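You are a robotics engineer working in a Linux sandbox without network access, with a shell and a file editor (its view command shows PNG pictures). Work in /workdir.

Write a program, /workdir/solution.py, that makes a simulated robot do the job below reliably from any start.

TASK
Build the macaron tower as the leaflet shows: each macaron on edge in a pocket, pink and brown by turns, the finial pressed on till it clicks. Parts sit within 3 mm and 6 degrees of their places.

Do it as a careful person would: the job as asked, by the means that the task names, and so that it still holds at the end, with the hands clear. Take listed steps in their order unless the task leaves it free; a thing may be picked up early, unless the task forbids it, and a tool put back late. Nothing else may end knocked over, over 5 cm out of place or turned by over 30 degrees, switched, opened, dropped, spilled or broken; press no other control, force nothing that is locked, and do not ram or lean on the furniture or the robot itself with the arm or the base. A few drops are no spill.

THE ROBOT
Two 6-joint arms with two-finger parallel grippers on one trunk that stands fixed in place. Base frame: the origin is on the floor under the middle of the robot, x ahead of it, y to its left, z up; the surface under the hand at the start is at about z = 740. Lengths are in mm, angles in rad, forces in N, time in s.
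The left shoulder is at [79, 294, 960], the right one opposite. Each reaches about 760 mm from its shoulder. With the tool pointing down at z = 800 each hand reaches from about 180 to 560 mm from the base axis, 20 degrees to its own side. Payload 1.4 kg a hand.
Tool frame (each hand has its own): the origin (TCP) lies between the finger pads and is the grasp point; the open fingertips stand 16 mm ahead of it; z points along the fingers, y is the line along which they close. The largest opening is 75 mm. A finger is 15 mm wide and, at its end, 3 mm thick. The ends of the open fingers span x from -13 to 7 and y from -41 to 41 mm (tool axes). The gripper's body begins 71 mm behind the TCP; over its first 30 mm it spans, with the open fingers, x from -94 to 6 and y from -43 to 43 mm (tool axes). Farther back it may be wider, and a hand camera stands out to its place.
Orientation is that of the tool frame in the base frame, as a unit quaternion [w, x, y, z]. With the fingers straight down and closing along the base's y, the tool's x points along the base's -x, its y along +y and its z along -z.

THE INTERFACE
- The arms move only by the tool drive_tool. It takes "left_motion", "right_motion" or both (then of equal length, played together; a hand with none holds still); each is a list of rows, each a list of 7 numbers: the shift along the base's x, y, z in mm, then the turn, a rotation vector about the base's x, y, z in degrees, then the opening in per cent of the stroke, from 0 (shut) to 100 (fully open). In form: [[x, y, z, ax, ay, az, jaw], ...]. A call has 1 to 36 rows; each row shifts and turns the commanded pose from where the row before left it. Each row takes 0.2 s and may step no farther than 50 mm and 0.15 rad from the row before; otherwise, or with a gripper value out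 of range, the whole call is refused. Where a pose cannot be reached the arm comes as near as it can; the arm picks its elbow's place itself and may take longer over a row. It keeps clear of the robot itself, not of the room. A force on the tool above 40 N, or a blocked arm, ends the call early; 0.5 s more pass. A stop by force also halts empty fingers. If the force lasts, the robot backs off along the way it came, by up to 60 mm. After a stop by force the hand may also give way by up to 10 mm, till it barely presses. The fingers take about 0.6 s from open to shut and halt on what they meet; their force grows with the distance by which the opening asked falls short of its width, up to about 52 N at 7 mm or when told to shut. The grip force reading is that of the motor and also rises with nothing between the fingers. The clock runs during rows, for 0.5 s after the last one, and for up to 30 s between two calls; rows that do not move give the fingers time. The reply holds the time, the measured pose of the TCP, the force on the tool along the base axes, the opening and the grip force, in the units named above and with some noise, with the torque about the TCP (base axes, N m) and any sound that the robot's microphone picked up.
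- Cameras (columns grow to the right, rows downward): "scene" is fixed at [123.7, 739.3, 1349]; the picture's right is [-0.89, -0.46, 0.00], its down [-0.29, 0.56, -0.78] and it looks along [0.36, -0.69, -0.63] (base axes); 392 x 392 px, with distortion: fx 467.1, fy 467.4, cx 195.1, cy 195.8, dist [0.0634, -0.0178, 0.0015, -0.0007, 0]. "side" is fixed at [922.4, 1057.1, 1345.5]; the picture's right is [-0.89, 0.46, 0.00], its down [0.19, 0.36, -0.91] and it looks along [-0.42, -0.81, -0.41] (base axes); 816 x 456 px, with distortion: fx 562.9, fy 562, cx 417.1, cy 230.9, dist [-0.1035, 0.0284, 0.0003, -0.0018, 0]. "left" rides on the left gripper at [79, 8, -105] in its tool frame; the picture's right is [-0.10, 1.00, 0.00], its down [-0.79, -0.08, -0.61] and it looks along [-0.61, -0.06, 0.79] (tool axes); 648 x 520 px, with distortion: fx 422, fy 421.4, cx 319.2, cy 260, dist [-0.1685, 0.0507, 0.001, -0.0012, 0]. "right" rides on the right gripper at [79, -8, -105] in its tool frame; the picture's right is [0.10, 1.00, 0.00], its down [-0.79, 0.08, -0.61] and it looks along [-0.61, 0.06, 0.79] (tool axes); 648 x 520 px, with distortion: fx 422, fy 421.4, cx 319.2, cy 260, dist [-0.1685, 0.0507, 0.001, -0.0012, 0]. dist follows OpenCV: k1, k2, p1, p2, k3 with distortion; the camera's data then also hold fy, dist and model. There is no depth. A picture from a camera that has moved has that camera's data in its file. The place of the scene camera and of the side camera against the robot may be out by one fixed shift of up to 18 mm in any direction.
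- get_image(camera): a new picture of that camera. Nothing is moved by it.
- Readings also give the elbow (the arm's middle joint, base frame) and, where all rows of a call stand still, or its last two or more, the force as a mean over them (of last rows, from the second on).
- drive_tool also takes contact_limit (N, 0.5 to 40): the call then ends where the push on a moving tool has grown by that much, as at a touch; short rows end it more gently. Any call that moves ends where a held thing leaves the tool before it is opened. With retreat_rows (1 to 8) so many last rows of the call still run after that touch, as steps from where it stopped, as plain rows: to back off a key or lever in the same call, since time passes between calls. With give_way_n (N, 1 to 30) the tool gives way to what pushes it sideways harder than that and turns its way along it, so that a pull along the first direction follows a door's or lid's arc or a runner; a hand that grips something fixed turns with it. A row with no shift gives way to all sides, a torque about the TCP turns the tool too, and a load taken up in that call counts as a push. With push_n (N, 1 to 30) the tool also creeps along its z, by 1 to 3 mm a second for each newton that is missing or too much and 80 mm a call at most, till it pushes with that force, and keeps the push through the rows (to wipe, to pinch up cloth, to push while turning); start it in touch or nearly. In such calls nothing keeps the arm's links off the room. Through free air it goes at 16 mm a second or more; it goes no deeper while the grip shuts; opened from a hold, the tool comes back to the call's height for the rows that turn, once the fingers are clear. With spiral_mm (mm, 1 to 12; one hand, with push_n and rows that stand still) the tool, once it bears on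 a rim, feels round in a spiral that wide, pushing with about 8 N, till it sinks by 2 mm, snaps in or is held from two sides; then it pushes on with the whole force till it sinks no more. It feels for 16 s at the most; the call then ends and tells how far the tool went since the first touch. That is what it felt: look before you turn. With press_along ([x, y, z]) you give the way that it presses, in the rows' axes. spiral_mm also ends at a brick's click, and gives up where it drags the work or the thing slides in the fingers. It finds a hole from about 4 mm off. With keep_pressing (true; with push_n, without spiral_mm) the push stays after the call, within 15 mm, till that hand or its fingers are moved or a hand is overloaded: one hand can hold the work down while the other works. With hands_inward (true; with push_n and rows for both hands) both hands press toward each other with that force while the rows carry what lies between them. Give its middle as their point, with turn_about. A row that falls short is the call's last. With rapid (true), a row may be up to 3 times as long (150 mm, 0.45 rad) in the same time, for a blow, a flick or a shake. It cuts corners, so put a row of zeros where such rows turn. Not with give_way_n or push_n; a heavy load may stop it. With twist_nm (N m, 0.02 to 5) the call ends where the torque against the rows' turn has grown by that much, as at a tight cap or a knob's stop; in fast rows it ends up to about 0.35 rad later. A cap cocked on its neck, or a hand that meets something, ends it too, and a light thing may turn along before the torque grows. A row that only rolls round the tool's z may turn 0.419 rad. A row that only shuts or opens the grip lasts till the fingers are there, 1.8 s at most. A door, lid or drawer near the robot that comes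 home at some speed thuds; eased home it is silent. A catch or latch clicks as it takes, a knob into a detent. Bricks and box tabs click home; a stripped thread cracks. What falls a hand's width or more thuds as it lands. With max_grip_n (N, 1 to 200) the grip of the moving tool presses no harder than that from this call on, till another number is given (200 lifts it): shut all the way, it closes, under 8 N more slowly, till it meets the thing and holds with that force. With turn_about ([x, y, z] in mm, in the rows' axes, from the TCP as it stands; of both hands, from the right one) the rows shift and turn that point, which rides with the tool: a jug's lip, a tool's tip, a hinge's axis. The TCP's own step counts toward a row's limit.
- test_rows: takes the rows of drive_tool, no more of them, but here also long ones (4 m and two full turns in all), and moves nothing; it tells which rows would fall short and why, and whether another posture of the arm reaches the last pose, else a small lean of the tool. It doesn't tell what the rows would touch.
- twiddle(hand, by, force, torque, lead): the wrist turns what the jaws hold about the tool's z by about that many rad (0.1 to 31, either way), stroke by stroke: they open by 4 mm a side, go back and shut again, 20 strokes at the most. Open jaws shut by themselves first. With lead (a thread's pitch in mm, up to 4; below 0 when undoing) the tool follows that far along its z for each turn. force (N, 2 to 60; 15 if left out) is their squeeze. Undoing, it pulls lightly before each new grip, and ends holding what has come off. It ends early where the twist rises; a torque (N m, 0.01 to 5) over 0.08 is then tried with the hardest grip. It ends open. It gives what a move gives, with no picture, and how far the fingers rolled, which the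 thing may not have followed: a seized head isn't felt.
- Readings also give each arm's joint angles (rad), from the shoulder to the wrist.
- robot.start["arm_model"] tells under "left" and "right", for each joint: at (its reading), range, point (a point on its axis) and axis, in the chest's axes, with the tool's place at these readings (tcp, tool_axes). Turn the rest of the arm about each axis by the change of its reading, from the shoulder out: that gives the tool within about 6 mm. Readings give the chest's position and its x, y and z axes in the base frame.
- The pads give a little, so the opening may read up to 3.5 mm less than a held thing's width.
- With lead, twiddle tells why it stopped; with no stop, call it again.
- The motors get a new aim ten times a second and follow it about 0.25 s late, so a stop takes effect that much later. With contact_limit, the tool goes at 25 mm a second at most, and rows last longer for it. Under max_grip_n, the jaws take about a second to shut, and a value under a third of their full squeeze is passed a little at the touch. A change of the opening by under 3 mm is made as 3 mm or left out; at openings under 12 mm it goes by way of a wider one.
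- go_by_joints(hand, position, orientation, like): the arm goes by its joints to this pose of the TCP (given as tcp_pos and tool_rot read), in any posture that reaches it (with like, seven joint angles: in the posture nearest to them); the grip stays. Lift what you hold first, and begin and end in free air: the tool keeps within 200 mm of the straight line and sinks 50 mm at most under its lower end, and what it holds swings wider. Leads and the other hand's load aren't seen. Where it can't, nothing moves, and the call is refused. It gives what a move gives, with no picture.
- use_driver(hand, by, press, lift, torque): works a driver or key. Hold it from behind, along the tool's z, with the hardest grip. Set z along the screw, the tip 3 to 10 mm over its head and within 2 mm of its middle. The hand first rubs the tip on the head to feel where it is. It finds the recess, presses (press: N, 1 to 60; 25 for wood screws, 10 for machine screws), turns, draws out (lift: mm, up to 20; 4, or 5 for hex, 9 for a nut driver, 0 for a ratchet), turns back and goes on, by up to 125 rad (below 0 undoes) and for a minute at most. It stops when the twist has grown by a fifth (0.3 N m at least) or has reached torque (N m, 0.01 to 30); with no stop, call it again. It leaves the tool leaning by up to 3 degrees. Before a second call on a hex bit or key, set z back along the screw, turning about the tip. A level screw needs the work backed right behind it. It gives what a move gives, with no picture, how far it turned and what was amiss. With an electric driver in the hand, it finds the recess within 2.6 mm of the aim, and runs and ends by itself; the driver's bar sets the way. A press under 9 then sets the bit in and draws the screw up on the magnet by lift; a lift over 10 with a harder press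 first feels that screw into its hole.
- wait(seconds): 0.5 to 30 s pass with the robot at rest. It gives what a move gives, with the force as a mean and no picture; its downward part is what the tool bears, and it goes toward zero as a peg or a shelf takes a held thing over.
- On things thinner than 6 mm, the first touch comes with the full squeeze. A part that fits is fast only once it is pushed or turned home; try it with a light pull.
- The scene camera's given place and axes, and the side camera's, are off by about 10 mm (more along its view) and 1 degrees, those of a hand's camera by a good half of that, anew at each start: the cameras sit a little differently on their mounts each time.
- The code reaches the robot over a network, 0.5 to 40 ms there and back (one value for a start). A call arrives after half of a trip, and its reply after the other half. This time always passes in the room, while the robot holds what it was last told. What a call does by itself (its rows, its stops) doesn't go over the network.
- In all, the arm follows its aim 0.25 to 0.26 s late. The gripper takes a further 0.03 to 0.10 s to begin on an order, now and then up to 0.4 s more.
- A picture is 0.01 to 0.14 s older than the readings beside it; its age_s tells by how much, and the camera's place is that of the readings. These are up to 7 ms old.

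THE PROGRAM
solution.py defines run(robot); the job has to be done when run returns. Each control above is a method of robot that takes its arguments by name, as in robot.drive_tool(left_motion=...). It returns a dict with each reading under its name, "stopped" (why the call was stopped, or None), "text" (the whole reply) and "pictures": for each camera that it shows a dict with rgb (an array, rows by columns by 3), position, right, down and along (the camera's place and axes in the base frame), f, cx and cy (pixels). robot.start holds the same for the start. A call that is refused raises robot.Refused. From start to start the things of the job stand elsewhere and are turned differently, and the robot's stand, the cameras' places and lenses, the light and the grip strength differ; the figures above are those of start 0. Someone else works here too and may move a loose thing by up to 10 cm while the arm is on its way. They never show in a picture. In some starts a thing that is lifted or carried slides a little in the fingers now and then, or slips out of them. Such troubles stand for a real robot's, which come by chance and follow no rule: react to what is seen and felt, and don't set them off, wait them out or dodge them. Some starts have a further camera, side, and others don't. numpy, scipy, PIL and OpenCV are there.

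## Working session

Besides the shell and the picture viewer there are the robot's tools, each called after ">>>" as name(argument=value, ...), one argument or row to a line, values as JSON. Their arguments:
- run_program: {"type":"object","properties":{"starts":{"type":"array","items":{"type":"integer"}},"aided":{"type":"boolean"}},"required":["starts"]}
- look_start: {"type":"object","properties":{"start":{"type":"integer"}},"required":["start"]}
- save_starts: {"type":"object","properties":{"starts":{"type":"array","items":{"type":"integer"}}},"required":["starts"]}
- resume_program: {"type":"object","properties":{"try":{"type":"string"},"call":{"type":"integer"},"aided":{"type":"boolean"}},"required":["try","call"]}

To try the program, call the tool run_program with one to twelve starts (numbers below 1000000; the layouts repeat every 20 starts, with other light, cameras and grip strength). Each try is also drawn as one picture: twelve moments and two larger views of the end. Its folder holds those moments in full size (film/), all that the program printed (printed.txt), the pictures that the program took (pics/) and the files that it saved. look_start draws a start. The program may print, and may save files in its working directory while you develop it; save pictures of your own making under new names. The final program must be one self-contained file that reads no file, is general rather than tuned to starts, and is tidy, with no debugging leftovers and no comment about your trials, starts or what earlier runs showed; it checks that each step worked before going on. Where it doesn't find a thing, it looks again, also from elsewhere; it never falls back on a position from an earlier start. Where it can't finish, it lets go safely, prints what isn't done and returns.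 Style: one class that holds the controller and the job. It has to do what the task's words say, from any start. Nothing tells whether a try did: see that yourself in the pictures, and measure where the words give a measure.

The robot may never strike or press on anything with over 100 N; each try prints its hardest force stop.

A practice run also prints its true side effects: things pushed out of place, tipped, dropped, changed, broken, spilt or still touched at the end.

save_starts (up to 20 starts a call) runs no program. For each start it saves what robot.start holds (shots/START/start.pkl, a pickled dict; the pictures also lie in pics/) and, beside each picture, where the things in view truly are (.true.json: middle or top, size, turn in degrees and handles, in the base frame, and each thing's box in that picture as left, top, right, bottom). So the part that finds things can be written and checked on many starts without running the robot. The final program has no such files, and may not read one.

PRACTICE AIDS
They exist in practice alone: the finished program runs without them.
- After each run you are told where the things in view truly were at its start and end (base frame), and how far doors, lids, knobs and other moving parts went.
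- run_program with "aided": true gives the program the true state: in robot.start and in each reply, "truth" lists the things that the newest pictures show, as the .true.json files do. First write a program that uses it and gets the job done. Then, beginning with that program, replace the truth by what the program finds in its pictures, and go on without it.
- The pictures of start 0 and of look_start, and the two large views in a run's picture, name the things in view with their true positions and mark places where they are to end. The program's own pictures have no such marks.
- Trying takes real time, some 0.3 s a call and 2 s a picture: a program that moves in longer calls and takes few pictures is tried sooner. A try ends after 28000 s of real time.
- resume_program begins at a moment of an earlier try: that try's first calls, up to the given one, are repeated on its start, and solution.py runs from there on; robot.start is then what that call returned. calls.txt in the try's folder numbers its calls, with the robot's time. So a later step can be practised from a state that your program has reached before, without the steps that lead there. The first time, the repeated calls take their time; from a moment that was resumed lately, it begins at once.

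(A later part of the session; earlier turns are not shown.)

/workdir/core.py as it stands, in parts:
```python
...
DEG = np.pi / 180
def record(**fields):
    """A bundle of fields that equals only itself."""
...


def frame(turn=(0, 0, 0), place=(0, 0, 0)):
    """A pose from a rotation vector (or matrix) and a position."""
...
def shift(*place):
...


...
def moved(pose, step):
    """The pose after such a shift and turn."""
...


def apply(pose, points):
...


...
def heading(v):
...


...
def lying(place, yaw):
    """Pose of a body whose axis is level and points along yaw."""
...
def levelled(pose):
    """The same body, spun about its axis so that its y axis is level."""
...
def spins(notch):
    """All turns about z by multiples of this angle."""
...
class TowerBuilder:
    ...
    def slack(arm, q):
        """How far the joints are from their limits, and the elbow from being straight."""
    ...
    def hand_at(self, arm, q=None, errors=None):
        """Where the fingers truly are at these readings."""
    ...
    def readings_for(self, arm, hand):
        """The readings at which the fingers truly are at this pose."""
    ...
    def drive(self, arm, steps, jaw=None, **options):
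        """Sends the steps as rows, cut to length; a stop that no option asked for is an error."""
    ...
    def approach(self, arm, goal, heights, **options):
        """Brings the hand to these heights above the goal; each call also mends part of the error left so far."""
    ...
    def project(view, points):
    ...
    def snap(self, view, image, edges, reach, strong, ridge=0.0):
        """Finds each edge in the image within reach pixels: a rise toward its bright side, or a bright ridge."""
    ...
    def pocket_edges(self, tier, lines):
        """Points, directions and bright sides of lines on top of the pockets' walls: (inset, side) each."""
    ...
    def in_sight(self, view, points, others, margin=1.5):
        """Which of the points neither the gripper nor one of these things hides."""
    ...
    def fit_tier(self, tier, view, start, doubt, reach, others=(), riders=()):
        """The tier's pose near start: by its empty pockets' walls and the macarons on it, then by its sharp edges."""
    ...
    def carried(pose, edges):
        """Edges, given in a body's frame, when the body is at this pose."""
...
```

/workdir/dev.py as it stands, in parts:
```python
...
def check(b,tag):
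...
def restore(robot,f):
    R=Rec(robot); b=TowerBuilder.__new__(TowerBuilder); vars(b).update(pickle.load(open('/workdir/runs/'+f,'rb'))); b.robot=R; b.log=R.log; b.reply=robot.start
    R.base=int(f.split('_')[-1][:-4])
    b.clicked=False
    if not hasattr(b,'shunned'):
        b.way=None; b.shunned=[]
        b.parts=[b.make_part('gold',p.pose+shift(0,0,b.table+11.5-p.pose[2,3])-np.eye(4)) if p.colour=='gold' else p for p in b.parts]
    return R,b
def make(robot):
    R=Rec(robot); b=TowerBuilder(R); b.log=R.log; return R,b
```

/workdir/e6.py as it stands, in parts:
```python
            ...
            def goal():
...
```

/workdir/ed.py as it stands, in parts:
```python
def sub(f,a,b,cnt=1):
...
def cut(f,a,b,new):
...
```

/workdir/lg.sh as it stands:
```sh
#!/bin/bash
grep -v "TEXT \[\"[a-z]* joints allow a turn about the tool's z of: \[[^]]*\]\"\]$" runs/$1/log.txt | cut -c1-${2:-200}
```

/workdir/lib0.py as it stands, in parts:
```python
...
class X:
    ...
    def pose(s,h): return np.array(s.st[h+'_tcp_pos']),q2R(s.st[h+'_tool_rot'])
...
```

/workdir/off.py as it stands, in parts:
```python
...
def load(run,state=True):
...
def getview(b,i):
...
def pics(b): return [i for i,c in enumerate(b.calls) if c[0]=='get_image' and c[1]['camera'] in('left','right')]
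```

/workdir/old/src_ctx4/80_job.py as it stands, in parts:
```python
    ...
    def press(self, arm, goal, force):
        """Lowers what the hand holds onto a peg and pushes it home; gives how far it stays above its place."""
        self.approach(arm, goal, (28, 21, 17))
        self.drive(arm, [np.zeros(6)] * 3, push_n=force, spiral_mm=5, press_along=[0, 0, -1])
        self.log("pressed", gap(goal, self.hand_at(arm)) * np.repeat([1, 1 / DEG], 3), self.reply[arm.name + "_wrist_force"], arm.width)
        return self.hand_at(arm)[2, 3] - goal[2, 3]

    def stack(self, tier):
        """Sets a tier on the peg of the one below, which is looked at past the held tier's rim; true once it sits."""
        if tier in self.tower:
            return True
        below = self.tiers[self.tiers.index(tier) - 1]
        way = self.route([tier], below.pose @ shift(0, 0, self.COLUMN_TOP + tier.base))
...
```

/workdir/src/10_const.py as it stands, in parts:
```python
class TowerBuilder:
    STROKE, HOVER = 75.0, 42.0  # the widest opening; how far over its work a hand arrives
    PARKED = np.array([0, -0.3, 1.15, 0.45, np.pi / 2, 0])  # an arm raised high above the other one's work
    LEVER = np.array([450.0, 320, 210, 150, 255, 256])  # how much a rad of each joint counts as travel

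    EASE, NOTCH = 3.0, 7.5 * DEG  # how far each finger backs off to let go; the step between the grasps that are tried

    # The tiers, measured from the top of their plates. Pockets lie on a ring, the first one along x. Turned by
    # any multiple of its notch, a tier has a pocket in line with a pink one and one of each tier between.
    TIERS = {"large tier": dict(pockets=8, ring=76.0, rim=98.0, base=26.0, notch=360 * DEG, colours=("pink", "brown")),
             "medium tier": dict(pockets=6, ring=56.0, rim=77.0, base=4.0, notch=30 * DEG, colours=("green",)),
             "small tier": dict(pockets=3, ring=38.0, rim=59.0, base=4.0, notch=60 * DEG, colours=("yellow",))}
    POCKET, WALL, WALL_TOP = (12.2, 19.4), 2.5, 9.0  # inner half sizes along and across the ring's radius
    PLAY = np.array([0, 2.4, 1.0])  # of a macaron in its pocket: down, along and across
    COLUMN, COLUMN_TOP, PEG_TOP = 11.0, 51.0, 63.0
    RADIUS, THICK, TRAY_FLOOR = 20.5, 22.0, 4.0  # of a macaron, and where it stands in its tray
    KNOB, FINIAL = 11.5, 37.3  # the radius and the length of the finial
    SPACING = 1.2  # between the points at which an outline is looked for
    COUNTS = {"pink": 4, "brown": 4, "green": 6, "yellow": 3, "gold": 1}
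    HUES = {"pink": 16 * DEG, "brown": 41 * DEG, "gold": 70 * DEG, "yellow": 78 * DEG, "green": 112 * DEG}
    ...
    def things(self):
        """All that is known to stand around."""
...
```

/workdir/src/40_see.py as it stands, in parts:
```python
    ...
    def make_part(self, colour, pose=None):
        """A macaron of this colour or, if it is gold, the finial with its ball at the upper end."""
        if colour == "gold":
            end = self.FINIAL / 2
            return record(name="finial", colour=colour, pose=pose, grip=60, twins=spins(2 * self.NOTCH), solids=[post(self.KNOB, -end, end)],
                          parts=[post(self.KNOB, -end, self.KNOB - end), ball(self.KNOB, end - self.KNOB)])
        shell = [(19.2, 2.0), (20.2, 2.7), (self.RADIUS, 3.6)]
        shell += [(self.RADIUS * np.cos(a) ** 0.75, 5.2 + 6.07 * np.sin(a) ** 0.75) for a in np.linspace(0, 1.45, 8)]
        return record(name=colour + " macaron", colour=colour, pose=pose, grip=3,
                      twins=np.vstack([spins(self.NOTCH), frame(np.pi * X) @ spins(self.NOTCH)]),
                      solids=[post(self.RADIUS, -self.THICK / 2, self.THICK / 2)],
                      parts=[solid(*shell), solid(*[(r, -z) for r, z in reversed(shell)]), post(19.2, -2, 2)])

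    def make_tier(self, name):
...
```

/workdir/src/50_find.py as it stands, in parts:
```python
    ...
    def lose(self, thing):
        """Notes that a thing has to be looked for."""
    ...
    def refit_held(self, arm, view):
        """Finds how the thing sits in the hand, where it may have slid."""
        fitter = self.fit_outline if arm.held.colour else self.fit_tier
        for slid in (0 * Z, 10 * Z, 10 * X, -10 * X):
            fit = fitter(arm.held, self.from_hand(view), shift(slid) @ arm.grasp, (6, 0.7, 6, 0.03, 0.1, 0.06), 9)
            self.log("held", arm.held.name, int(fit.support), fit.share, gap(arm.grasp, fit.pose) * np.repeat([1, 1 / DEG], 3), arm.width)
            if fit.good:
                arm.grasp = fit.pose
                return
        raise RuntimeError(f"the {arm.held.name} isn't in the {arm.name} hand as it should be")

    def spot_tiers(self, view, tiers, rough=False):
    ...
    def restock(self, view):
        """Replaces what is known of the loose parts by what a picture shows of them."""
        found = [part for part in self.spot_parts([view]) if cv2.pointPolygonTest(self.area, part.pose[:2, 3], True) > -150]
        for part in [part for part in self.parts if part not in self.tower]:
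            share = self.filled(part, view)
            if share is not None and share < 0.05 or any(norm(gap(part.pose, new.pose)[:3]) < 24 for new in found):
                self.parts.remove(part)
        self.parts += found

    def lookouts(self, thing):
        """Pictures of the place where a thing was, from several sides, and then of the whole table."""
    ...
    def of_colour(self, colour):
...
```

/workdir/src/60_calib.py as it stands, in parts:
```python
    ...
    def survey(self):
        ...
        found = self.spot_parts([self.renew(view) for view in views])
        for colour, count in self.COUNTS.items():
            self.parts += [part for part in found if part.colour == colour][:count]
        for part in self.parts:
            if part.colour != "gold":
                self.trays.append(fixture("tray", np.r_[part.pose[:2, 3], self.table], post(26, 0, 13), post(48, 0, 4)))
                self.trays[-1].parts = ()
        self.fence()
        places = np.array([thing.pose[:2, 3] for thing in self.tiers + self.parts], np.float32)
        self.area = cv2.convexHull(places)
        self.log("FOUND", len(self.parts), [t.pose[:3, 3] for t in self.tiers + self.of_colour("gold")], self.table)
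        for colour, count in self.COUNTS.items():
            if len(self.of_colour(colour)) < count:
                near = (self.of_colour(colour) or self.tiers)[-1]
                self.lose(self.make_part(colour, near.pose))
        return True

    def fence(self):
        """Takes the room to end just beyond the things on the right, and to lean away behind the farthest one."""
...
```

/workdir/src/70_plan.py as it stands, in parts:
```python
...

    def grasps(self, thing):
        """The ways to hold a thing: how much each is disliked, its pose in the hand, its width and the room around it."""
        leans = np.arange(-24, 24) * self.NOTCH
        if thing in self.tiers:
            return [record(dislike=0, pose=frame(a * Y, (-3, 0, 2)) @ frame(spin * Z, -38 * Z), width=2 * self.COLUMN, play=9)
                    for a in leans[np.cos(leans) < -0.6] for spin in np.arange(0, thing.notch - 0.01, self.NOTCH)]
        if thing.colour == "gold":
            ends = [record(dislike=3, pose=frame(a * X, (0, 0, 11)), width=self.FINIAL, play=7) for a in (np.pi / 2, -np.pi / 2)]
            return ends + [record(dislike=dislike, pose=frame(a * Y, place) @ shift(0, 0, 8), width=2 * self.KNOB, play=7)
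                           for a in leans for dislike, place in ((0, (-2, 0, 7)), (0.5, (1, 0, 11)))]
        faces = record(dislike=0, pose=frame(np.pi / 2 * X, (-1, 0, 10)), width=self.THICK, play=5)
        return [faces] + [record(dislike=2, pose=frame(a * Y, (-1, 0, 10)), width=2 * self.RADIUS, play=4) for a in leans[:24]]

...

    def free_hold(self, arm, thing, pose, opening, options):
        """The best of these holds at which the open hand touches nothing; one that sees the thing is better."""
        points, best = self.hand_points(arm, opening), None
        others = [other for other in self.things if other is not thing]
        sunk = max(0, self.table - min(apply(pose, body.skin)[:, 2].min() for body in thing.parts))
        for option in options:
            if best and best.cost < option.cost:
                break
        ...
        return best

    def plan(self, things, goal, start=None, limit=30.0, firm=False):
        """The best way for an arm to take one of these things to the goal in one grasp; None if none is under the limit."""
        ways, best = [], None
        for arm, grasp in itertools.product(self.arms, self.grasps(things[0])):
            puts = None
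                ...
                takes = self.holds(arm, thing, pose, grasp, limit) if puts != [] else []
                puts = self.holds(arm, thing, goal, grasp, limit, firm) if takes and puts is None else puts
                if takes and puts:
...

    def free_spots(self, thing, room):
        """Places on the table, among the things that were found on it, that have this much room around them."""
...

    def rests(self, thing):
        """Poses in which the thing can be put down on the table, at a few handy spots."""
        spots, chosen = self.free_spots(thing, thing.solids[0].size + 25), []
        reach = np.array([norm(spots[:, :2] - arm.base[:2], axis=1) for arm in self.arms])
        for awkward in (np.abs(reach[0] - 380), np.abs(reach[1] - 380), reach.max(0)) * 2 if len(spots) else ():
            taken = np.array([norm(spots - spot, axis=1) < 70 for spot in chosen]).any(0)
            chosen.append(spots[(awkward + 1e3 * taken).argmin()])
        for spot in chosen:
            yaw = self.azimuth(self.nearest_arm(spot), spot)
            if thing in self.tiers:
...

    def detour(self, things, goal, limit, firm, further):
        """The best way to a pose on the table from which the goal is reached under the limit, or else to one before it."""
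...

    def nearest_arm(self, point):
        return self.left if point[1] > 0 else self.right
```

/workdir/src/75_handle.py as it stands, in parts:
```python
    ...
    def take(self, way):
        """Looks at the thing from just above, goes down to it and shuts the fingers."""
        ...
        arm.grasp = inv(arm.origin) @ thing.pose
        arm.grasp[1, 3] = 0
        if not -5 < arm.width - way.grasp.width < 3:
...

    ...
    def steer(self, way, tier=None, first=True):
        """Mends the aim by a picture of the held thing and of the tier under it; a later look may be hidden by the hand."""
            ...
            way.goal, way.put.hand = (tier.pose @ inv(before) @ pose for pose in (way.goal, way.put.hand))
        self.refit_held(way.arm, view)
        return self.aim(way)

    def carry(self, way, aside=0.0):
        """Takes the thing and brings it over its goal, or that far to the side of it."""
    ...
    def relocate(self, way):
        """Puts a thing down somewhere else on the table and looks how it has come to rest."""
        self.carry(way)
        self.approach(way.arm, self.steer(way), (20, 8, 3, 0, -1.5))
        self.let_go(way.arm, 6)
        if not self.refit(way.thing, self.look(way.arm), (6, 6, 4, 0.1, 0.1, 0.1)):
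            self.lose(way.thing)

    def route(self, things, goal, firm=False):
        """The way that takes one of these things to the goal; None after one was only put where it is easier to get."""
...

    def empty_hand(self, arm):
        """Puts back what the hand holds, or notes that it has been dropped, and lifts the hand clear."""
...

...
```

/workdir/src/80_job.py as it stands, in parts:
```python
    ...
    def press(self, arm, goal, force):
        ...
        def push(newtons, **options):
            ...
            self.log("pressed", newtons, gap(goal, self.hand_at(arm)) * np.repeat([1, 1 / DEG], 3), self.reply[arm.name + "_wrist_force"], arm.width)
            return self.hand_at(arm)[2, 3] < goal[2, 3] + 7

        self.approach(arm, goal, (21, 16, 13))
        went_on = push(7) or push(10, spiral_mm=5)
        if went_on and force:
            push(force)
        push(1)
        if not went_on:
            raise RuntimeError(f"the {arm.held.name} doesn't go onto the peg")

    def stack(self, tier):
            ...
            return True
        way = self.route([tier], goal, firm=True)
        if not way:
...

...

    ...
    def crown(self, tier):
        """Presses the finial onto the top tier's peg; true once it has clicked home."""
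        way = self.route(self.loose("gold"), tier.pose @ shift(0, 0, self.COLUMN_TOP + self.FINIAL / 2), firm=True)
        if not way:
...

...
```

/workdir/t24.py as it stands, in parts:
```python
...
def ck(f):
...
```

```bash
cd /workdir; r(){ ./lg.sh $1 ${4:-190} | awk -F'[][ ]' -v a=$2 -v b=$3 '$2>=a && $2<=b' | grep -v "\] patch\|\] spot"; }; r 022_start6 488 535; echo; r 022_start8 440 471
```

```text
[490 p109 816s] refit small tier 94 1.00 [ 0.65 -1.9  -0.89 -0.43 -0.12  0.04]
[490 p109 816s] inspect yellow macaron 71 1.00 None
[490 p109 816s] RESULT [-2.83 -1.94  3.7 ] [ 0.26 -0.17]
[490 p109 816s] inspect yellow macaron 97 1.00 1.00
[490 p109 816s] RESULT [-3.75  5.56 -0.48] [-0.26  1.15]
[490 p109 816s] inspect yellow macaron 100 1.00 0.95
[490 p109 816s] RESULT [-3.69 -4.68 -1.  ] [-0.94  2.13]
[490 p109 816s] DONE small [417.03 -32.55 773.41]
[490 p109 816s] WAY right finial [ 687.71 -324.88  752.56] 21.52 23.00 [-0.04  1.14  1.1   0.07  1.59 -0.03] [ 0.98  0.49  1.63  0.86  2.31 -1.84] False False
[492 p110 825s] refit finial 80 0.98 [-4.09 -0.21 -1.98  0.01  0.66 -0.72]
[497 p110 831s] took finial [ 1.44  1.29  0.15  0.05 -0.27  0.02] 22.40 58.30
[499 p111 838s] refit small tier 48 1.00 [-2.66  2.53  1.7  -0.3  -0.26  0.64]
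[499 p111 838s] held finial 16 0.38 [-2.15 -0.5   1.42 -0.49 -4.32 -2.64] 22.40
[499 p111 838s] held finial 29 0.53 [-0.47 -0.26 11.83 -0.51 -5.89 -1.88] 22.40
[499 p111 838s] held finial 25 0.51 [ 4.91 -0.89  1.26 -0.12  0.46 -0.7 ] 22.40
[499 p111 838s] held finial 25 0.62 [-4.74  0.61  3.25  0.18 -1.52  0.65] 22.40
[499 p111 838s] TROUBLE the finial isn't in the right hand as it should be
[507 p111 854s] WAY right finial [ 683.08 -323.75  750.15] 22.54 23.00 [-0.04  1.14  1.1   0.1   1.6  -0.01] [0.27 0.66 1.37 1.15 0.75 1.46] False False
[509 p112 860s] refit finial 75 0.95 [1.88 0.13 2.26 0.02 0.45 1.15]
[514 p112 866s] took finial [ 1.29 -0.25  0.29  0.15  0.04  0.02] 21.80 59.10
[516 p113 871s] refit small tier 56 0.96 [ 3.89 -2.23 -2.71  0.75 -0.28 -0.13]
[516 p113 871s] held finial 23 0.44 [ 7.6   0.08 -6.72  0.71 -1.53  2.37] 21.80
[516 p113 871s] held finial 23 0.45 [ 3.24  0.5   1.5   0.31 -6.67  1.89] 21.80
[516 p113 871s] held finial 28 0.55 [  9.77  -0.08 -10.88   0.82   1.03   2.94] 21.80
[516 p113 871s] held finial 12 0.39 [-11.4   -0.58   3.51  -0.2    1.19  -0.81] 21.80
[516 p113 871s] TROUBLE the finial isn't in the right hand as it should be
[521 p113 882s] TEXT ['heard: thud', 'stopped in row 2 (right hand): the held thing left the tool; the commanded pose is now the measured one']
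[521 p113 882s] TROUBLE the right arm was stopped: stopped in row 2 (right hand): the held thing left the tool; the commanded pose is now the measured one
[524 p114 886s] WAY right finial [ 702.35 -279.43  749.62] 14.61 23.00 [ 0.07  1.16  1.17 -0.14  1.75  0.08] [0.01 1.08 1.33 0.72 0.9  1.53] False False
[526 p115 894s] refit finial 75 0.95 [-8.92  3.82 -0.42  0.36  1.85  0.58]
[531 p115 900s] took finial [ 1.41  0.44  1.46 -0.01 -0.79 -0.07] 22.10 59.00
[532 p115 902s] TEXT ['stopped in row 5 (right hand): the held thing left the tool; the commanded pose is now the measured one']
[532 p115 902s] TROUBLE the right arm was stopped: stopped in row 5 (right hand): the held thing left the tool; the commanded pose is now the measured one
[535 p116 906s] TROUBLE no hand can bring a finial to its place
[535 p116 906s] TROUBLE no hand can bring a finial to its place
[535 p116 906s] TROUBLE no hand can bring a finial to its place
[535 p116 906s] TROUBLE no hand can bring a finial to its place
[535 p116 906s] TROUBLE no hand can bring a finial to its place
[535 p116 906s] TROUBLE no hand can bring a finial to its place
[535 p116 906s] Traceback (most recent call last):

[442 p99 708s] took yellow macaron [-0.39  0.86 -0.57 -0.25 -0.04  0.27] 21.30 6.60
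[444 p100 712s] refit small tier 78 1.00 [ 2.6   0.17 -0.53 -0.57  0.01  0.67]
[444 p100 712s] held yellow macaron 41 0.93 [-2.88 -0.02  1.67  0.09 -1.51 -0.54] 21.30
[448 p101 716s] refit small tier 59 0.95 [-0.79  0.92  1.43 -0.18  0.6  -0.89]
[448 p101 716s] held yellow macaron 43 0.98 [-0.05 -0.02  0.07  0.1  -0.15  0.12] 21.30
[455 p102 722s] refit small tier 65 0.93 [ 0.04 -0.35 -0.65  0.12 -0.15  0.76]
[455 p102 722s] refit yellow macaron 97 0.99 [-1.01 -0.59 -1.77  0.77  0.37 -0.14]
[455 p102 722s] RESULT [-1.42 -1.1  -0.01] [0.58 0.04]
[457 p103 725s] refit small tier 74 1.00 [-1.84  0.79  0.88  0.41  0.22 -0.45]
[457 p103 725s] inspect yellow macaron 35 1.00 None
[457 p103 725s] inspect yellow macaron 97 1.00 0.89
[457 p103 725s] RESULT [-3.07 -1.06 -1.23] [-0.18 -0.41]
[457 p103 725s] inspect yellow macaron 86 1.00 0.82
[457 p103 725s] RESULT [-2.46  0.46 -0.82] [-0.72  0.06]
[459 p104 727s] refit small tier 87 1.00 [ 1.74 -1.27 -0.7   0.37 -0.65 -0.4 ]
[459 p104 727s] inspect yellow macaron 73 1.00 None
[459 p104 727s] RESULT [-1.81  1.83  2.01] [-1.18 -0.12]
[459 p104 727s] DONE small [363.49  89.99 772.27]
[459 p104 727s] WAY right finial [ 704.48 -246.9   752.05] 12.44 37.30 [ 0.02  1.25  0.86  0.25  1.21 -0.38] [ 0.25  1.    1.18  0.91  1.56 -1.47] False False
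[461 p105 737s] refit finial 106 0.82 [-4.92 -3.23 -0.72  0.9   0.52  1.19]
[466 p105 743s] TEXT ['stopped in row 2 (right hand): the held thing left the tool; the commanded pose is now the measured one']
[466 p105 743s] TROUBLE the right arm was stopped: stopped in row 2 (right hand): the held thing left the tool; the commanded pose is now the measured one
[467 p105 745s] WAY right finial [ 699.56 -250.14  751.32] 13.80 37.30 [ 0.01  1.24  0.88  0.26  1.17 -0.39] [ 0.34  1.07  1.11  0.96  1.82 -1.37] False False
[469 p106 753s] refit finial 18 0.14 [ 5.6  -5.53  2.37 -0.39 -0.24 -0.79]
[469 p106 753s] TROUBLE the finial isn't where it was
[471 p107 757s] TROUBLE no hand can bring a finial to its place
[471 p107 757s] TROUBLE no hand can bring a finial to its place
[471 p107 757s] TROUBLE no hand can bring a finial to its place
[471 p107 757s] TROUBLE no hand can bring a finial to its place
[471 p107 757s] TROUBLE no hand can bring a finial to its place
[471 p107 757s] TROUBLE no hand can bring a finial to its place
[471 p107 757s] TROUBLE no hand can bring a finial to its place
[471 p107 757s] TROUBLE no hand can bring a finial to its place
[471 p107 757s] Traceback (most recent call last):
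```

```bash
cd /workdir && cat > r.sh <<'E'
#!/bin/bash
# r.sh RUN from to [cols]: log lines between these calls
./lg.sh $1 ${4:-190} | awk -F'[][ ]' -v a=$2 -v b=$3 '$2>=a && $2<=b' | grep -v "\] patch\|\] spot\|\] inspect" | uniq
E
chmod +x r.sh; grep get_image runs/022_start6/calls.txt | tail -8 | tr '\n' ' '; grep get_image runs/022_start8/calls.txt | tail -7 | tr '\n' ' '
```

```text
490 816.3 s get_image 492 824.8 s get_image 499 838.0 s get_image 509 859.5 s get_image 516 871.0 s get_image 524 886.4 s get_image 526 893.7 s get_image 535 906.0 s get_image 448 715.7 s get_image 455 722.5 s get_image 457 725.0 s get_image 459 727.4 s get_image 461 736.8 s get_image 469 752.8 s get_image 471 757.4 s get_image 
```

```bash
cd /workdir && python3 sh.py 022_start6 4 0.5 492 499 509 516 524 526 535 490; cp v/a.jpg v/b.jpg; python3 sh.py 022_start8 4 0.5 461 469 471 459; python3 -c "
import cv2,numpy as np; cv2.imwrite('v/a.jpg',np.vstack([cv2.imread('v/b.jpg'),cv2.imread('v/a.jpg')]))"
```

```text
(no output)
```

View /workdir/v/a.jpg

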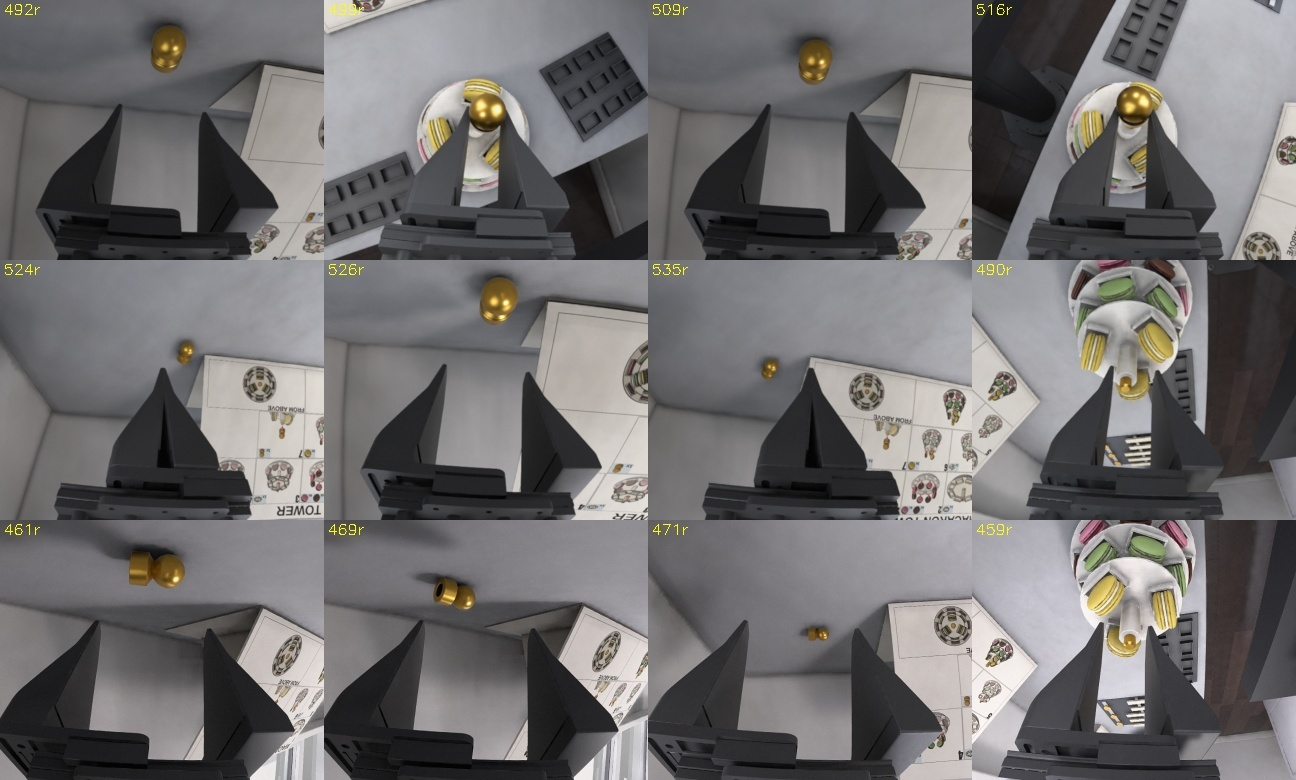

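```bash
cd /workdir
cat > t32.py <<'E'
from off import *
from t24 import ck
import glob
D={0:[],1:[],2:[]}
for run in ('022_start6','022_start8','022_start12','022_start17','019_start13','019_start14'):
    b=load(run); c=ck(sorted(glob.glob(f'runs/{run}/ck_survey*'))[0])
    for i in [i for i in pics(b) if i<50]:
        v=getview(b,i)
        for k,T in enumerate(c.tiers):
            if norm(v.pose[:3,3]-T.pose[:3,3])>300: continue
            f=b.fit_tier(T,v,T.pose,(8,8,8,.03,.03,.1),9)
            if not f.good or f.support<len(T.ridges[0])*0.6: continue
            f=b.fit_tier(T,v,f.pose,(8,8,20,.03,.03,.1),4)
            vis=b.in_sight(v,apply(f.pose,T.edges[0]),[record(pose=f.pose,parts=T.parts[1:])]); sc=v.focal[0]/norm(v.pose[:3,3]-T.pose[:3,3])
            m=b.snap(v,v.light,b.carried(f.pose,T.edges[:,vis]),1.2*sc,0.05)
            D[k].append((v,f.pose,m,vis,T.pose))
pickle.dump({k:[(SimpleNamespace(pose=v.pose,lens=v.lens,focal=v.focal,centre=v.centre),P,m.pixels,m.normals,m.weights,vis,T) for v,P,m,vis,T in d] for k,d in D.items()},open('v/tierfit.pkl','wb'))
print({k:len(d) for k,d in D.items()})
E
cat > t33.py <<'E'
from off import *
b=load('022_start6'); D=pickle.load(open('v/tierfit.pkl','rb'))
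def edges(T,ring,rim,hw,hl,top):
    t=copy(T); t.ring=ring; b.POCKET=(hw,hl); b.WALL_TOP=top
    out=np.array([(np.cos(a),np.sin(a),0) for a in np.arange(0,2*np.pi,7/T.rim)])
    return np.vstack([b.pocket_edges(t,[(0,1),(b.WALL,-1)])[0],out*rim])
for k in (0,1,2):
    T=b.tiers[k]; d=D[k][:22]
    for free in ('ring','pocket'):
        def par(x): return (x[0],x[1],12.2,19.4,x[2]) if free=='ring' else (T.ring,x[1],x[0],x[3],x[2])
        def res(x):
            E=edges(T,*par(x)); out=[]
            for j,(v,P,pix,n,w,vis,_) in enumerate(d):
                out.append(((b.project(v,apply(moved(P,x[4+6*j:10+6*j]),E[vis]))-pix)*n).sum(1)*w)
            return np.concatenate(out+[[(x[3]-19.4)*.01]])
        x=np.r_[T.ring if free=='ring' else 12.2,T.rim,9,19.4,np.zeros(6*len(d))]
        s=least_squares(res,x,loss='cauchy',f_scale=0.5,max_nfev=12,x_scale='jac')
        print(T.name,free,np.round(par(s.x),2),'med',np.median(np.abs(s.fun)).round(3),'dz',np.mean(s.x[6::6]).round(2),'z-cal',np.mean([e[1][2,3]-e[6][2,3] for e in d]).round(2))
E
python3 t32.py; time python3 t33.py
```

```text
{0: 24, 1: 18, 2: 17}
large tier ring [75.84 97.86 12.2  19.4   9.08] med 0.271 dz 0.22 z-cal -0.17
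large tier pocket [76.   98.06 12.22 19.42  9.1 ] med 0.273 dz -0.13 z-cal -0.17
medium tier ring [55.88 76.84 12.2  19.4   9.01] med 0.226 dz 0.38 z-cal -0.17
medium tier pocket [56.   76.99 12.23 19.41  9.03] med 0.228 dz -0.02 z-cal -0.17
small tier ring [39.01 59.98 12.2  19.4   8.99] med 0.251 dz -3.16 z-cal 0.35
small tier pocket [38.   58.41 11.84 18.82  8.77] med 0.225 dz 2.07 z-cal 0.35
real	0m25.367s
user	0m32.879s
sys	0m0.185s
```

```bash
cd /workdir && python3 - <<'E'
from ed import *
sub('src/10_const.py','ring=38.0, rim=59.0','ring=39.0, rim=60.0')
sub('src/10_const.py','''    EASE, NOTCH''','''    STEEP = 1.15  # the most that a hand leans from the vertical
    EASE, NOTCH''')
sub('src/40_see.py','colour=colour, pose=pose, grip=60,','colour=colour, pose=pose, grip=15,')
cut('src/70_plan.py','    def grasps(','    def free_hold(','''    def grasps(self, thing, firm):
        """The ways to hold a thing: how much each is disliked, its pose in the hand, its width and the room around it."""
        leans = np.arange(-24, 24) * self.NOTCH
        if thing in self.tiers:
            return [record(dislike=0, pose=frame(a * Y, (-3, 0, 2)) @ frame(spin * Z, -38 * Z), width=2 * self.COLUMN, play=9)
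                    for a in leans[np.cos(leans) < -0.6] for spin in np.arange(0, thing.notch - 0.01, self.NOTCH)]
        if thing.colour == "gold":
            return self.finial_grasps(leans, firm)
        faces = record(dislike=0, pose=frame(np.pi / 2 * X, (-1, 0, 10)), width=self.THICK, play=5)
        return [faces] + [record(dislike=2, pose=frame(a * Y, (-1, 0, 10)), width=2 * self.RADIUS, play=4) for a in leans[:24]]

    def finial_grasps(self, leans, firm):
        """Firm grasps are on the sleeve. Others pinch the ball, or span from it to the sleeve's lower rim."""
        stem, across = self.FINIAL - self.KNOB, 2 * self.KNOB
        ball_at, skew, span = shift(0, 0, self.FINIAL / 2 - stem), np.arctan2(stem, self.KNOB), np.hypot(stem, self.KNOB) + self.KNOB
        kinds = [(0, shift(0, 0, 8), across), (0.8, shift(0, 0, 11), across)]
        if not firm:
            kinds += [(0.5, ball_at, across)] + [(2, frame(0.35 * side * X) @ ball_at, across) for side in (-1, 1)]
            kinds += [(3, frame(-side * skew * X, side * (span - across) / 2 * Y) @ ball_at, span) for side in (-1, 1)]
        return [record(dislike=dislike + shallow, pose=frame(a * Y, place) @ pose, width=width, play=7)
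                for a in leans for shallow, place in ((0, (-2, 0, 7)), (0.7, (0.5, 0, 9))) for dislike, pose, width in kinds]

    def holds(self, arm, thing, pose, grasp, limit, steep=STEEP):
        """Cost, readings and pose of the hand for each way to have this grasp on the thing at this pose, best first."""
        hands = (pose if thing in self.tiers else levelled(pose)) @ thing.twins @ inv(grasp.pose)
        options = []
        for hand in hands[(np.abs(hands[:, 2, 1]) < 0.1) & (hands[:, 2, 2] < -np.cos(steep))]:
            lean, glance = np.arccos(-hand[2, 2] - 1e-9), np.arccos(-hand[2, :3] @ arm.eye[:3, 2])
            cost = (2.5 * lean / steep) ** 2 + max(glance / 0.35 - 2, 0) ** 2
            if cost > limit or norm(apply(hand, -230 * Z) - arm.base) > 620:
                continue
            q = self.readings_for(arm, hand)
            high = self.readings_for(arm, shift(self.HOVER * Z) @ hand) if self.slack(arm, q) > 0.05 else q
            if self.slack(arm, high) > 0.05:
                strain = [(1.3 - q[2]) / 0.35, abs(q[5]) / 5, (abs(q[5]) - 1.7) / 0.3, (abs(high[3]) - 1.3) / 0.2,
                          (-arm.side * q[0] - 0.8) / 0.3]
                cost += (np.maximum(strain, 0) ** 2).sum() + sum(a is arm and norm(q - bad) < 0.25 for a, bad in self.shunned)
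                options.append(record(cost=cost, postures=(q, high), hand=hand))
        return sorted(options, key=lambda option: option.cost)

''')
sub('src/70_plan.py','''limit=30.0, firm=False):
        """The best way for an arm to take one of these things to the goal in one grasp; None if none is under the limit."""''','''limit=30.0, steep=STEEP):
        """The best way for an arm to take one of these things to the goal in one grasp; None if none is under the limit.

        A leaning wrist gives way under a push, so steep is small where the thing has to be pressed on.
        """''')
sub('src/70_plan.py','self.grasps(things[0]))','self.grasps(things[0], steep < self.STEEP))')
sub('src/70_plan.py','grasp, limit, firm) if takes','grasp, limit, steep) if takes')
cut('src/70_plan.py','    def rests(','        for spot in chosen:','''    def rests(self, thing):
        """Poses in which the thing can be put down on the table, at a few handy spots away from its edges."""
        spots, chosen = self.free_spots(thing, thing.solids[0].size + 25), []
        reach = np.array([norm(spots[:, :2] - arm.base[:2], axis=1) for arm in self.arms])
        inside = np.minimum([cv2.pointPolygonTest(self.area, spot[:2], True) for spot in spots], 70)
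        for awkward in (np.abs(reach[0] - 400), np.abs(reach[1] - 400), reach.max(0)) * 2 if len(spots) else ():
            taken = np.array([norm(spots - spot, axis=1) < 70 for spot in chosen]).any(0)
            chosen.append(spots[(awkward - inside + 1e3 * taken).argmin()])
''')
cut('src/70_plan.py','    def detour(','    def nearest_arm(','''    def stations(self, thing, goal, limit, steep=STEEP):
        """The cost and the pose of each rest from which the thing can be taken to the goal, best first."""
        ways = [(self.plan([thing], goal, rest, limit, steep), rest) for rest in self.rests(thing)]
        return sorted(((way.cost, rest) for way, rest in ways if way), key=lambda station: station[0])

    def detour(self, things, stations, limit):
        """The way to one of the stations that costs least with the way on from there; None if none is under the limit."""
        best = None
        for onward, rest in stations:
            way = self.plan(things, rest, limit=limit - onward)
            if way:
                best, limit = way, way.cost + onward
        return best

''')
cut('src/75_handle.py','    def route(','    def empty_hand(','''    def route(self, things, goal, steep=STEEP):
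        """The way that takes one of these things to the goal; None after one was only put where it is easier to get."""
        way = self.plan(things, goal, steep=steep)
        if way and way.cost < 9:
            return way
        stations = self.stations(things[0], goal, 12, steep)
        step = self.detour(things, stations, way.cost - 2 if way else 18)
        if way and not step:
            return way
        for _, rest in stations[:4]:
            step = step or self.detour(things, self.stations(things[0], rest, 14), 45)
        step = step or self.detour(things, stations, 45)
        if not step:
            self.lose(things[0])
            raise RuntimeError(f"no hand can bring a {things[0].name} to its place")
        self.relocate(step)
        return None

''')
sub('src/75_handle.py','arm.grasp[1, 3] = 0','arm.grasp[1, 3] = way.grasp.pose[1, 3]')
sub('src/75_handle.py','''        self.refit_held(way.arm, view)
        return''','''        if not self.refit_held(way.arm, view) and tier:
            raise RuntimeError(f"the {way.thing.name} isn't in the {way.arm.name} hand as it should be")
        return''')
sub('src/50_find.py','''                return
        raise RuntimeError(f"the {arm.held.name} isn't in the {arm.name} hand as it should be")''','''                return True
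        return False''')
sub('src/50_find.py','''"""Finds how the thing sits in the hand, where it may have slid."""''','''"""Finds how the thing sits in the hand, where it may have slid; false if the picture doesn't tell."""''')
sub('src/50_find.py','''        self.parts += found
''','''        self.parts += found
        self.fence()
''')
sub('src/60_calib.py','''        places = np.array([thing.pose[:2, 3] for thing in self.tiers + self.parts], np.float32)
        self.area = cv2.convexHull(places)''','''        covered = [apply(tier.pose @ turn, (tier.rim - 25) * X) for tier in self.tiers[1:] for turn in spins(0.5)]
        self.area = cv2.convexHull(np.array(covered + [thing.pose[:3, 3] for thing in self.tiers + self.parts], np.float32)[:, :2])''')
sub('src/80_job.py','self.route([tier], goal, firm=True)','self.route([tier], goal, 0.65)')
sub('src/80_job.py','self.FINIAL / 2), firm=True)','self.FINIAL / 2), 0.45)')
sub('src/80_job.py','''        self.carry(way)
        self.approach(way.arm, self.steer(way, tier), (30, 24))
        check(self, "overf")
        self.clicked = False
''','''        self.carry(way)
        self.drive(way.arm, [np.zeros(6)] * 3, max_grip_n=200)
        self.approach(way.arm, self.steer(way, tier), (30, 24))
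        check(self, "overf")
''')
sub('src/80_job.py','''            return self.hand_at(arm)[2, 3] < goal[2, 3] + 7

        self.approach(arm, goal, (21, 16, 13))
        went_on = push(7) or push(10, spiral_mm=5)
''','''            return self.hand_at(arm)[2, 3] - goal[2, 3]

        self.approach(arm, goal, (21, 16, 13))
        self.clicked, touched = False, push(7)
        height = push(10, spiral_mm=7) if touched > 6 and not self.clicked else touched
        went_on = self.clicked or height < 7.5 or touched - height > 7
''')
sub('src/80_job.py','''        if not went_on:
            raise RuntimeError(f"the {arm.held''','''        if not went_on and not self.clicked:
            raise RuntimeError(f"the {arm.held''')
sub('dev.py',"    b.clicked=False\n","""    b.clicked=False
    for k,t in enumerate(b.tiers):
        n=b.make_tier(t.name); n.pose=t.pose; n.identity=t.identity; vars(t).update(vars(n))
    for p in b.parts:
        if p.colour=='gold': n=b.make_part('gold',p.pose); n.identity=p.identity; vars(p).update(vars(n))
""")
E
./go.sh; cat > t30.py <<'E'
from t24 import *
import glob
def show(w): return '%s%.0f w%.0f d%.1f %.0f/%.0f'%(w.arm.name[0],w.cost,w.grasp.width,w.grasp.dislike,np.arccos(-w.take.hand[2,2]-1e-9)/DEG,np.arccos(-w.put.hand[2,2]-1e-9)/DEG)+('B' if w.take.blind else '')
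def solve(b,F):
    S=b.tiers[2]; goal=S.pose@shift(0,0,b.COLUMN_TOP+b.FINIAL/2); out=[]; t=time.time()
    def rel(w): out.append(show(w)+' @%.0f,%.0f'%tuple(w.goal[:2,3])); w.thing.pose=w.goal
    b.relocate=rel; b.lose=lambda t:0
    for k in range(5):
        try: w=b.route([F],goal,0.45)
        except RuntimeError as e: out.append('FAIL'); break
        if w: out.append(show(w)); break
    return ' | '.join(out)+' t%.0f'%(time.time()-t)
if __name__=='__main__':
  for r in sys.argv[1:]:
    f=glob.glob(f'runs/{r}/ck_small*')[0]; b=ck(f); F=b.of_colour('gold')[0]; P=F.pose.copy(); print(r,P[:3,3],P[:3,2],b.tiers[0].pose[:2,3])
    for yaw in range(0,360,30):
        F.pose=lying(np.r_[P[:2,3],b.table+11.5],heading(P[:3,2])+yaw*DEG); print(' ',yaw,solve(b,F),flush=True)
E
(timeout 560 python3 t30.py 022_start8 > v/o1.txt 2>&1 &); timeout 560 python3 t30.py 022_start12 022_start6; cat v/o1.txt
```

```text
022_start12 [ 524.21 -224.33  753.99] [ 0.44 -0.9  -0.01] [332.7   60.41]
  0 r1 w23 d0.0 0/0 @420,-60 | l13 w23 d1.2 45/45 @390,230 | l2 w23 d0.0 0/1 t42
  30 r3 w23 d2.7 0/0 @420,-60 | l13 w23 d1.2 45/45 @390,230 | l2 w23 d0.0 0/1 t42
  60 r4 w40 d3.7 8/8 @420,-60 | l13 w23 d1.2 45/45 @390,230 | l2 w23 d0.0 0/1 t40
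  90 r5 w40 d3.7 8/8 @420,-60 | l13 w23 d1.2 45/45 @390,230 | l2 w23 d0.0 0/1 t40
  120 r4 w23 d2.7 0/0 @420,-60 | l13 w23 d1.2 45/45 @390,230 | l2 w23 d0.0 0/1 t40
  150 r1 w23 d0.0 0/0 @420,-60 | l13 w23 d1.2 45/45 @390,230 | l2 w23 d0.0 0/1 t42
  180 r12 w23 d1.2 45/45 @420,-60 | l3 w23 d0.0 8/7 t15
  210 r12 w23 d1.2 45/45 @420,-60 | l3 w23 d0.0 8/7 t12
  240 r12 w23 d1.2 45/45 @420,-60 | l3 w23 d0.0 8/7 t11
  270 r12 w23 d1.2 45/45 @420,-60 | l3 w23 d0.0 8/7 t11
  300 r12 w23 d1.2 45/45 @420,-60 | l3 w23 d0.0 8/7 t11
  330 r14 w23 d0.7 53/38 @420,-60 | l3 w23 d0.0 8/7 t16
022_start6 [ 687.71 -324.88  752.56] [-1.    0.08 -0.02] [417.03 -32.55]
  0 r12 w23 d1.2 45/45 @520,-150 | r3 w23 d0.0 8/9 t6
  30 r13 w23 d1.2 45/45 @520,-150 | r3 w23 d0.0 8/9 t6
  60 r20 w23 d2.7 45/45 @570,-250 | r12 w23 d1.2 45/45 @520,-150 | r3 w23 d0.0 8/9 t23
  90 FAIL t50
  120 FAIL t50
  150 FAIL t53
022_start8 [ 704.48 -246.9   752.05] [-0.5   0.86 -0.01] [363.49  89.99]
  0 r20 w40 d3.7 45/45 @530,-160 | r12 w23 d1.2 45/45 @490,10 | l3 w23 d0.0 8/6 t53
  30 r15 w23 d1.2 45/45 @490,10 | l3 w23 d0.0 8/6 t7
  60 r13 w23 d1.2 45/45 @490,10 | l3 w23 d0.0 8/6 t7
  90 r14 w23 d1.2 45/45 @490,10 | l3 w23 d0.0 8/6 t6
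  120 r20 w40 d3.7 45/45 @530,-160 | r12 w23 d1.2 45/45 @490,10 | l3 w23 d0.0 8/6 t52
  150 r20 w40 d3.7 45/45 @530,-160 | r12 w23 d1.2 45/45 @490,10 | l3 w23 d0.0 8/6 t52
  180 FAIL t59
  210 FAIL t61
  240 FAIL t60
  270 FAIL t59
  300 FAIL t58
  330 r21 w40 d3.7 45/45 @530,-160 | r12 w23 d1.2 45/45 @490,10 | l3 w23 d0.0 8/6 t55
```

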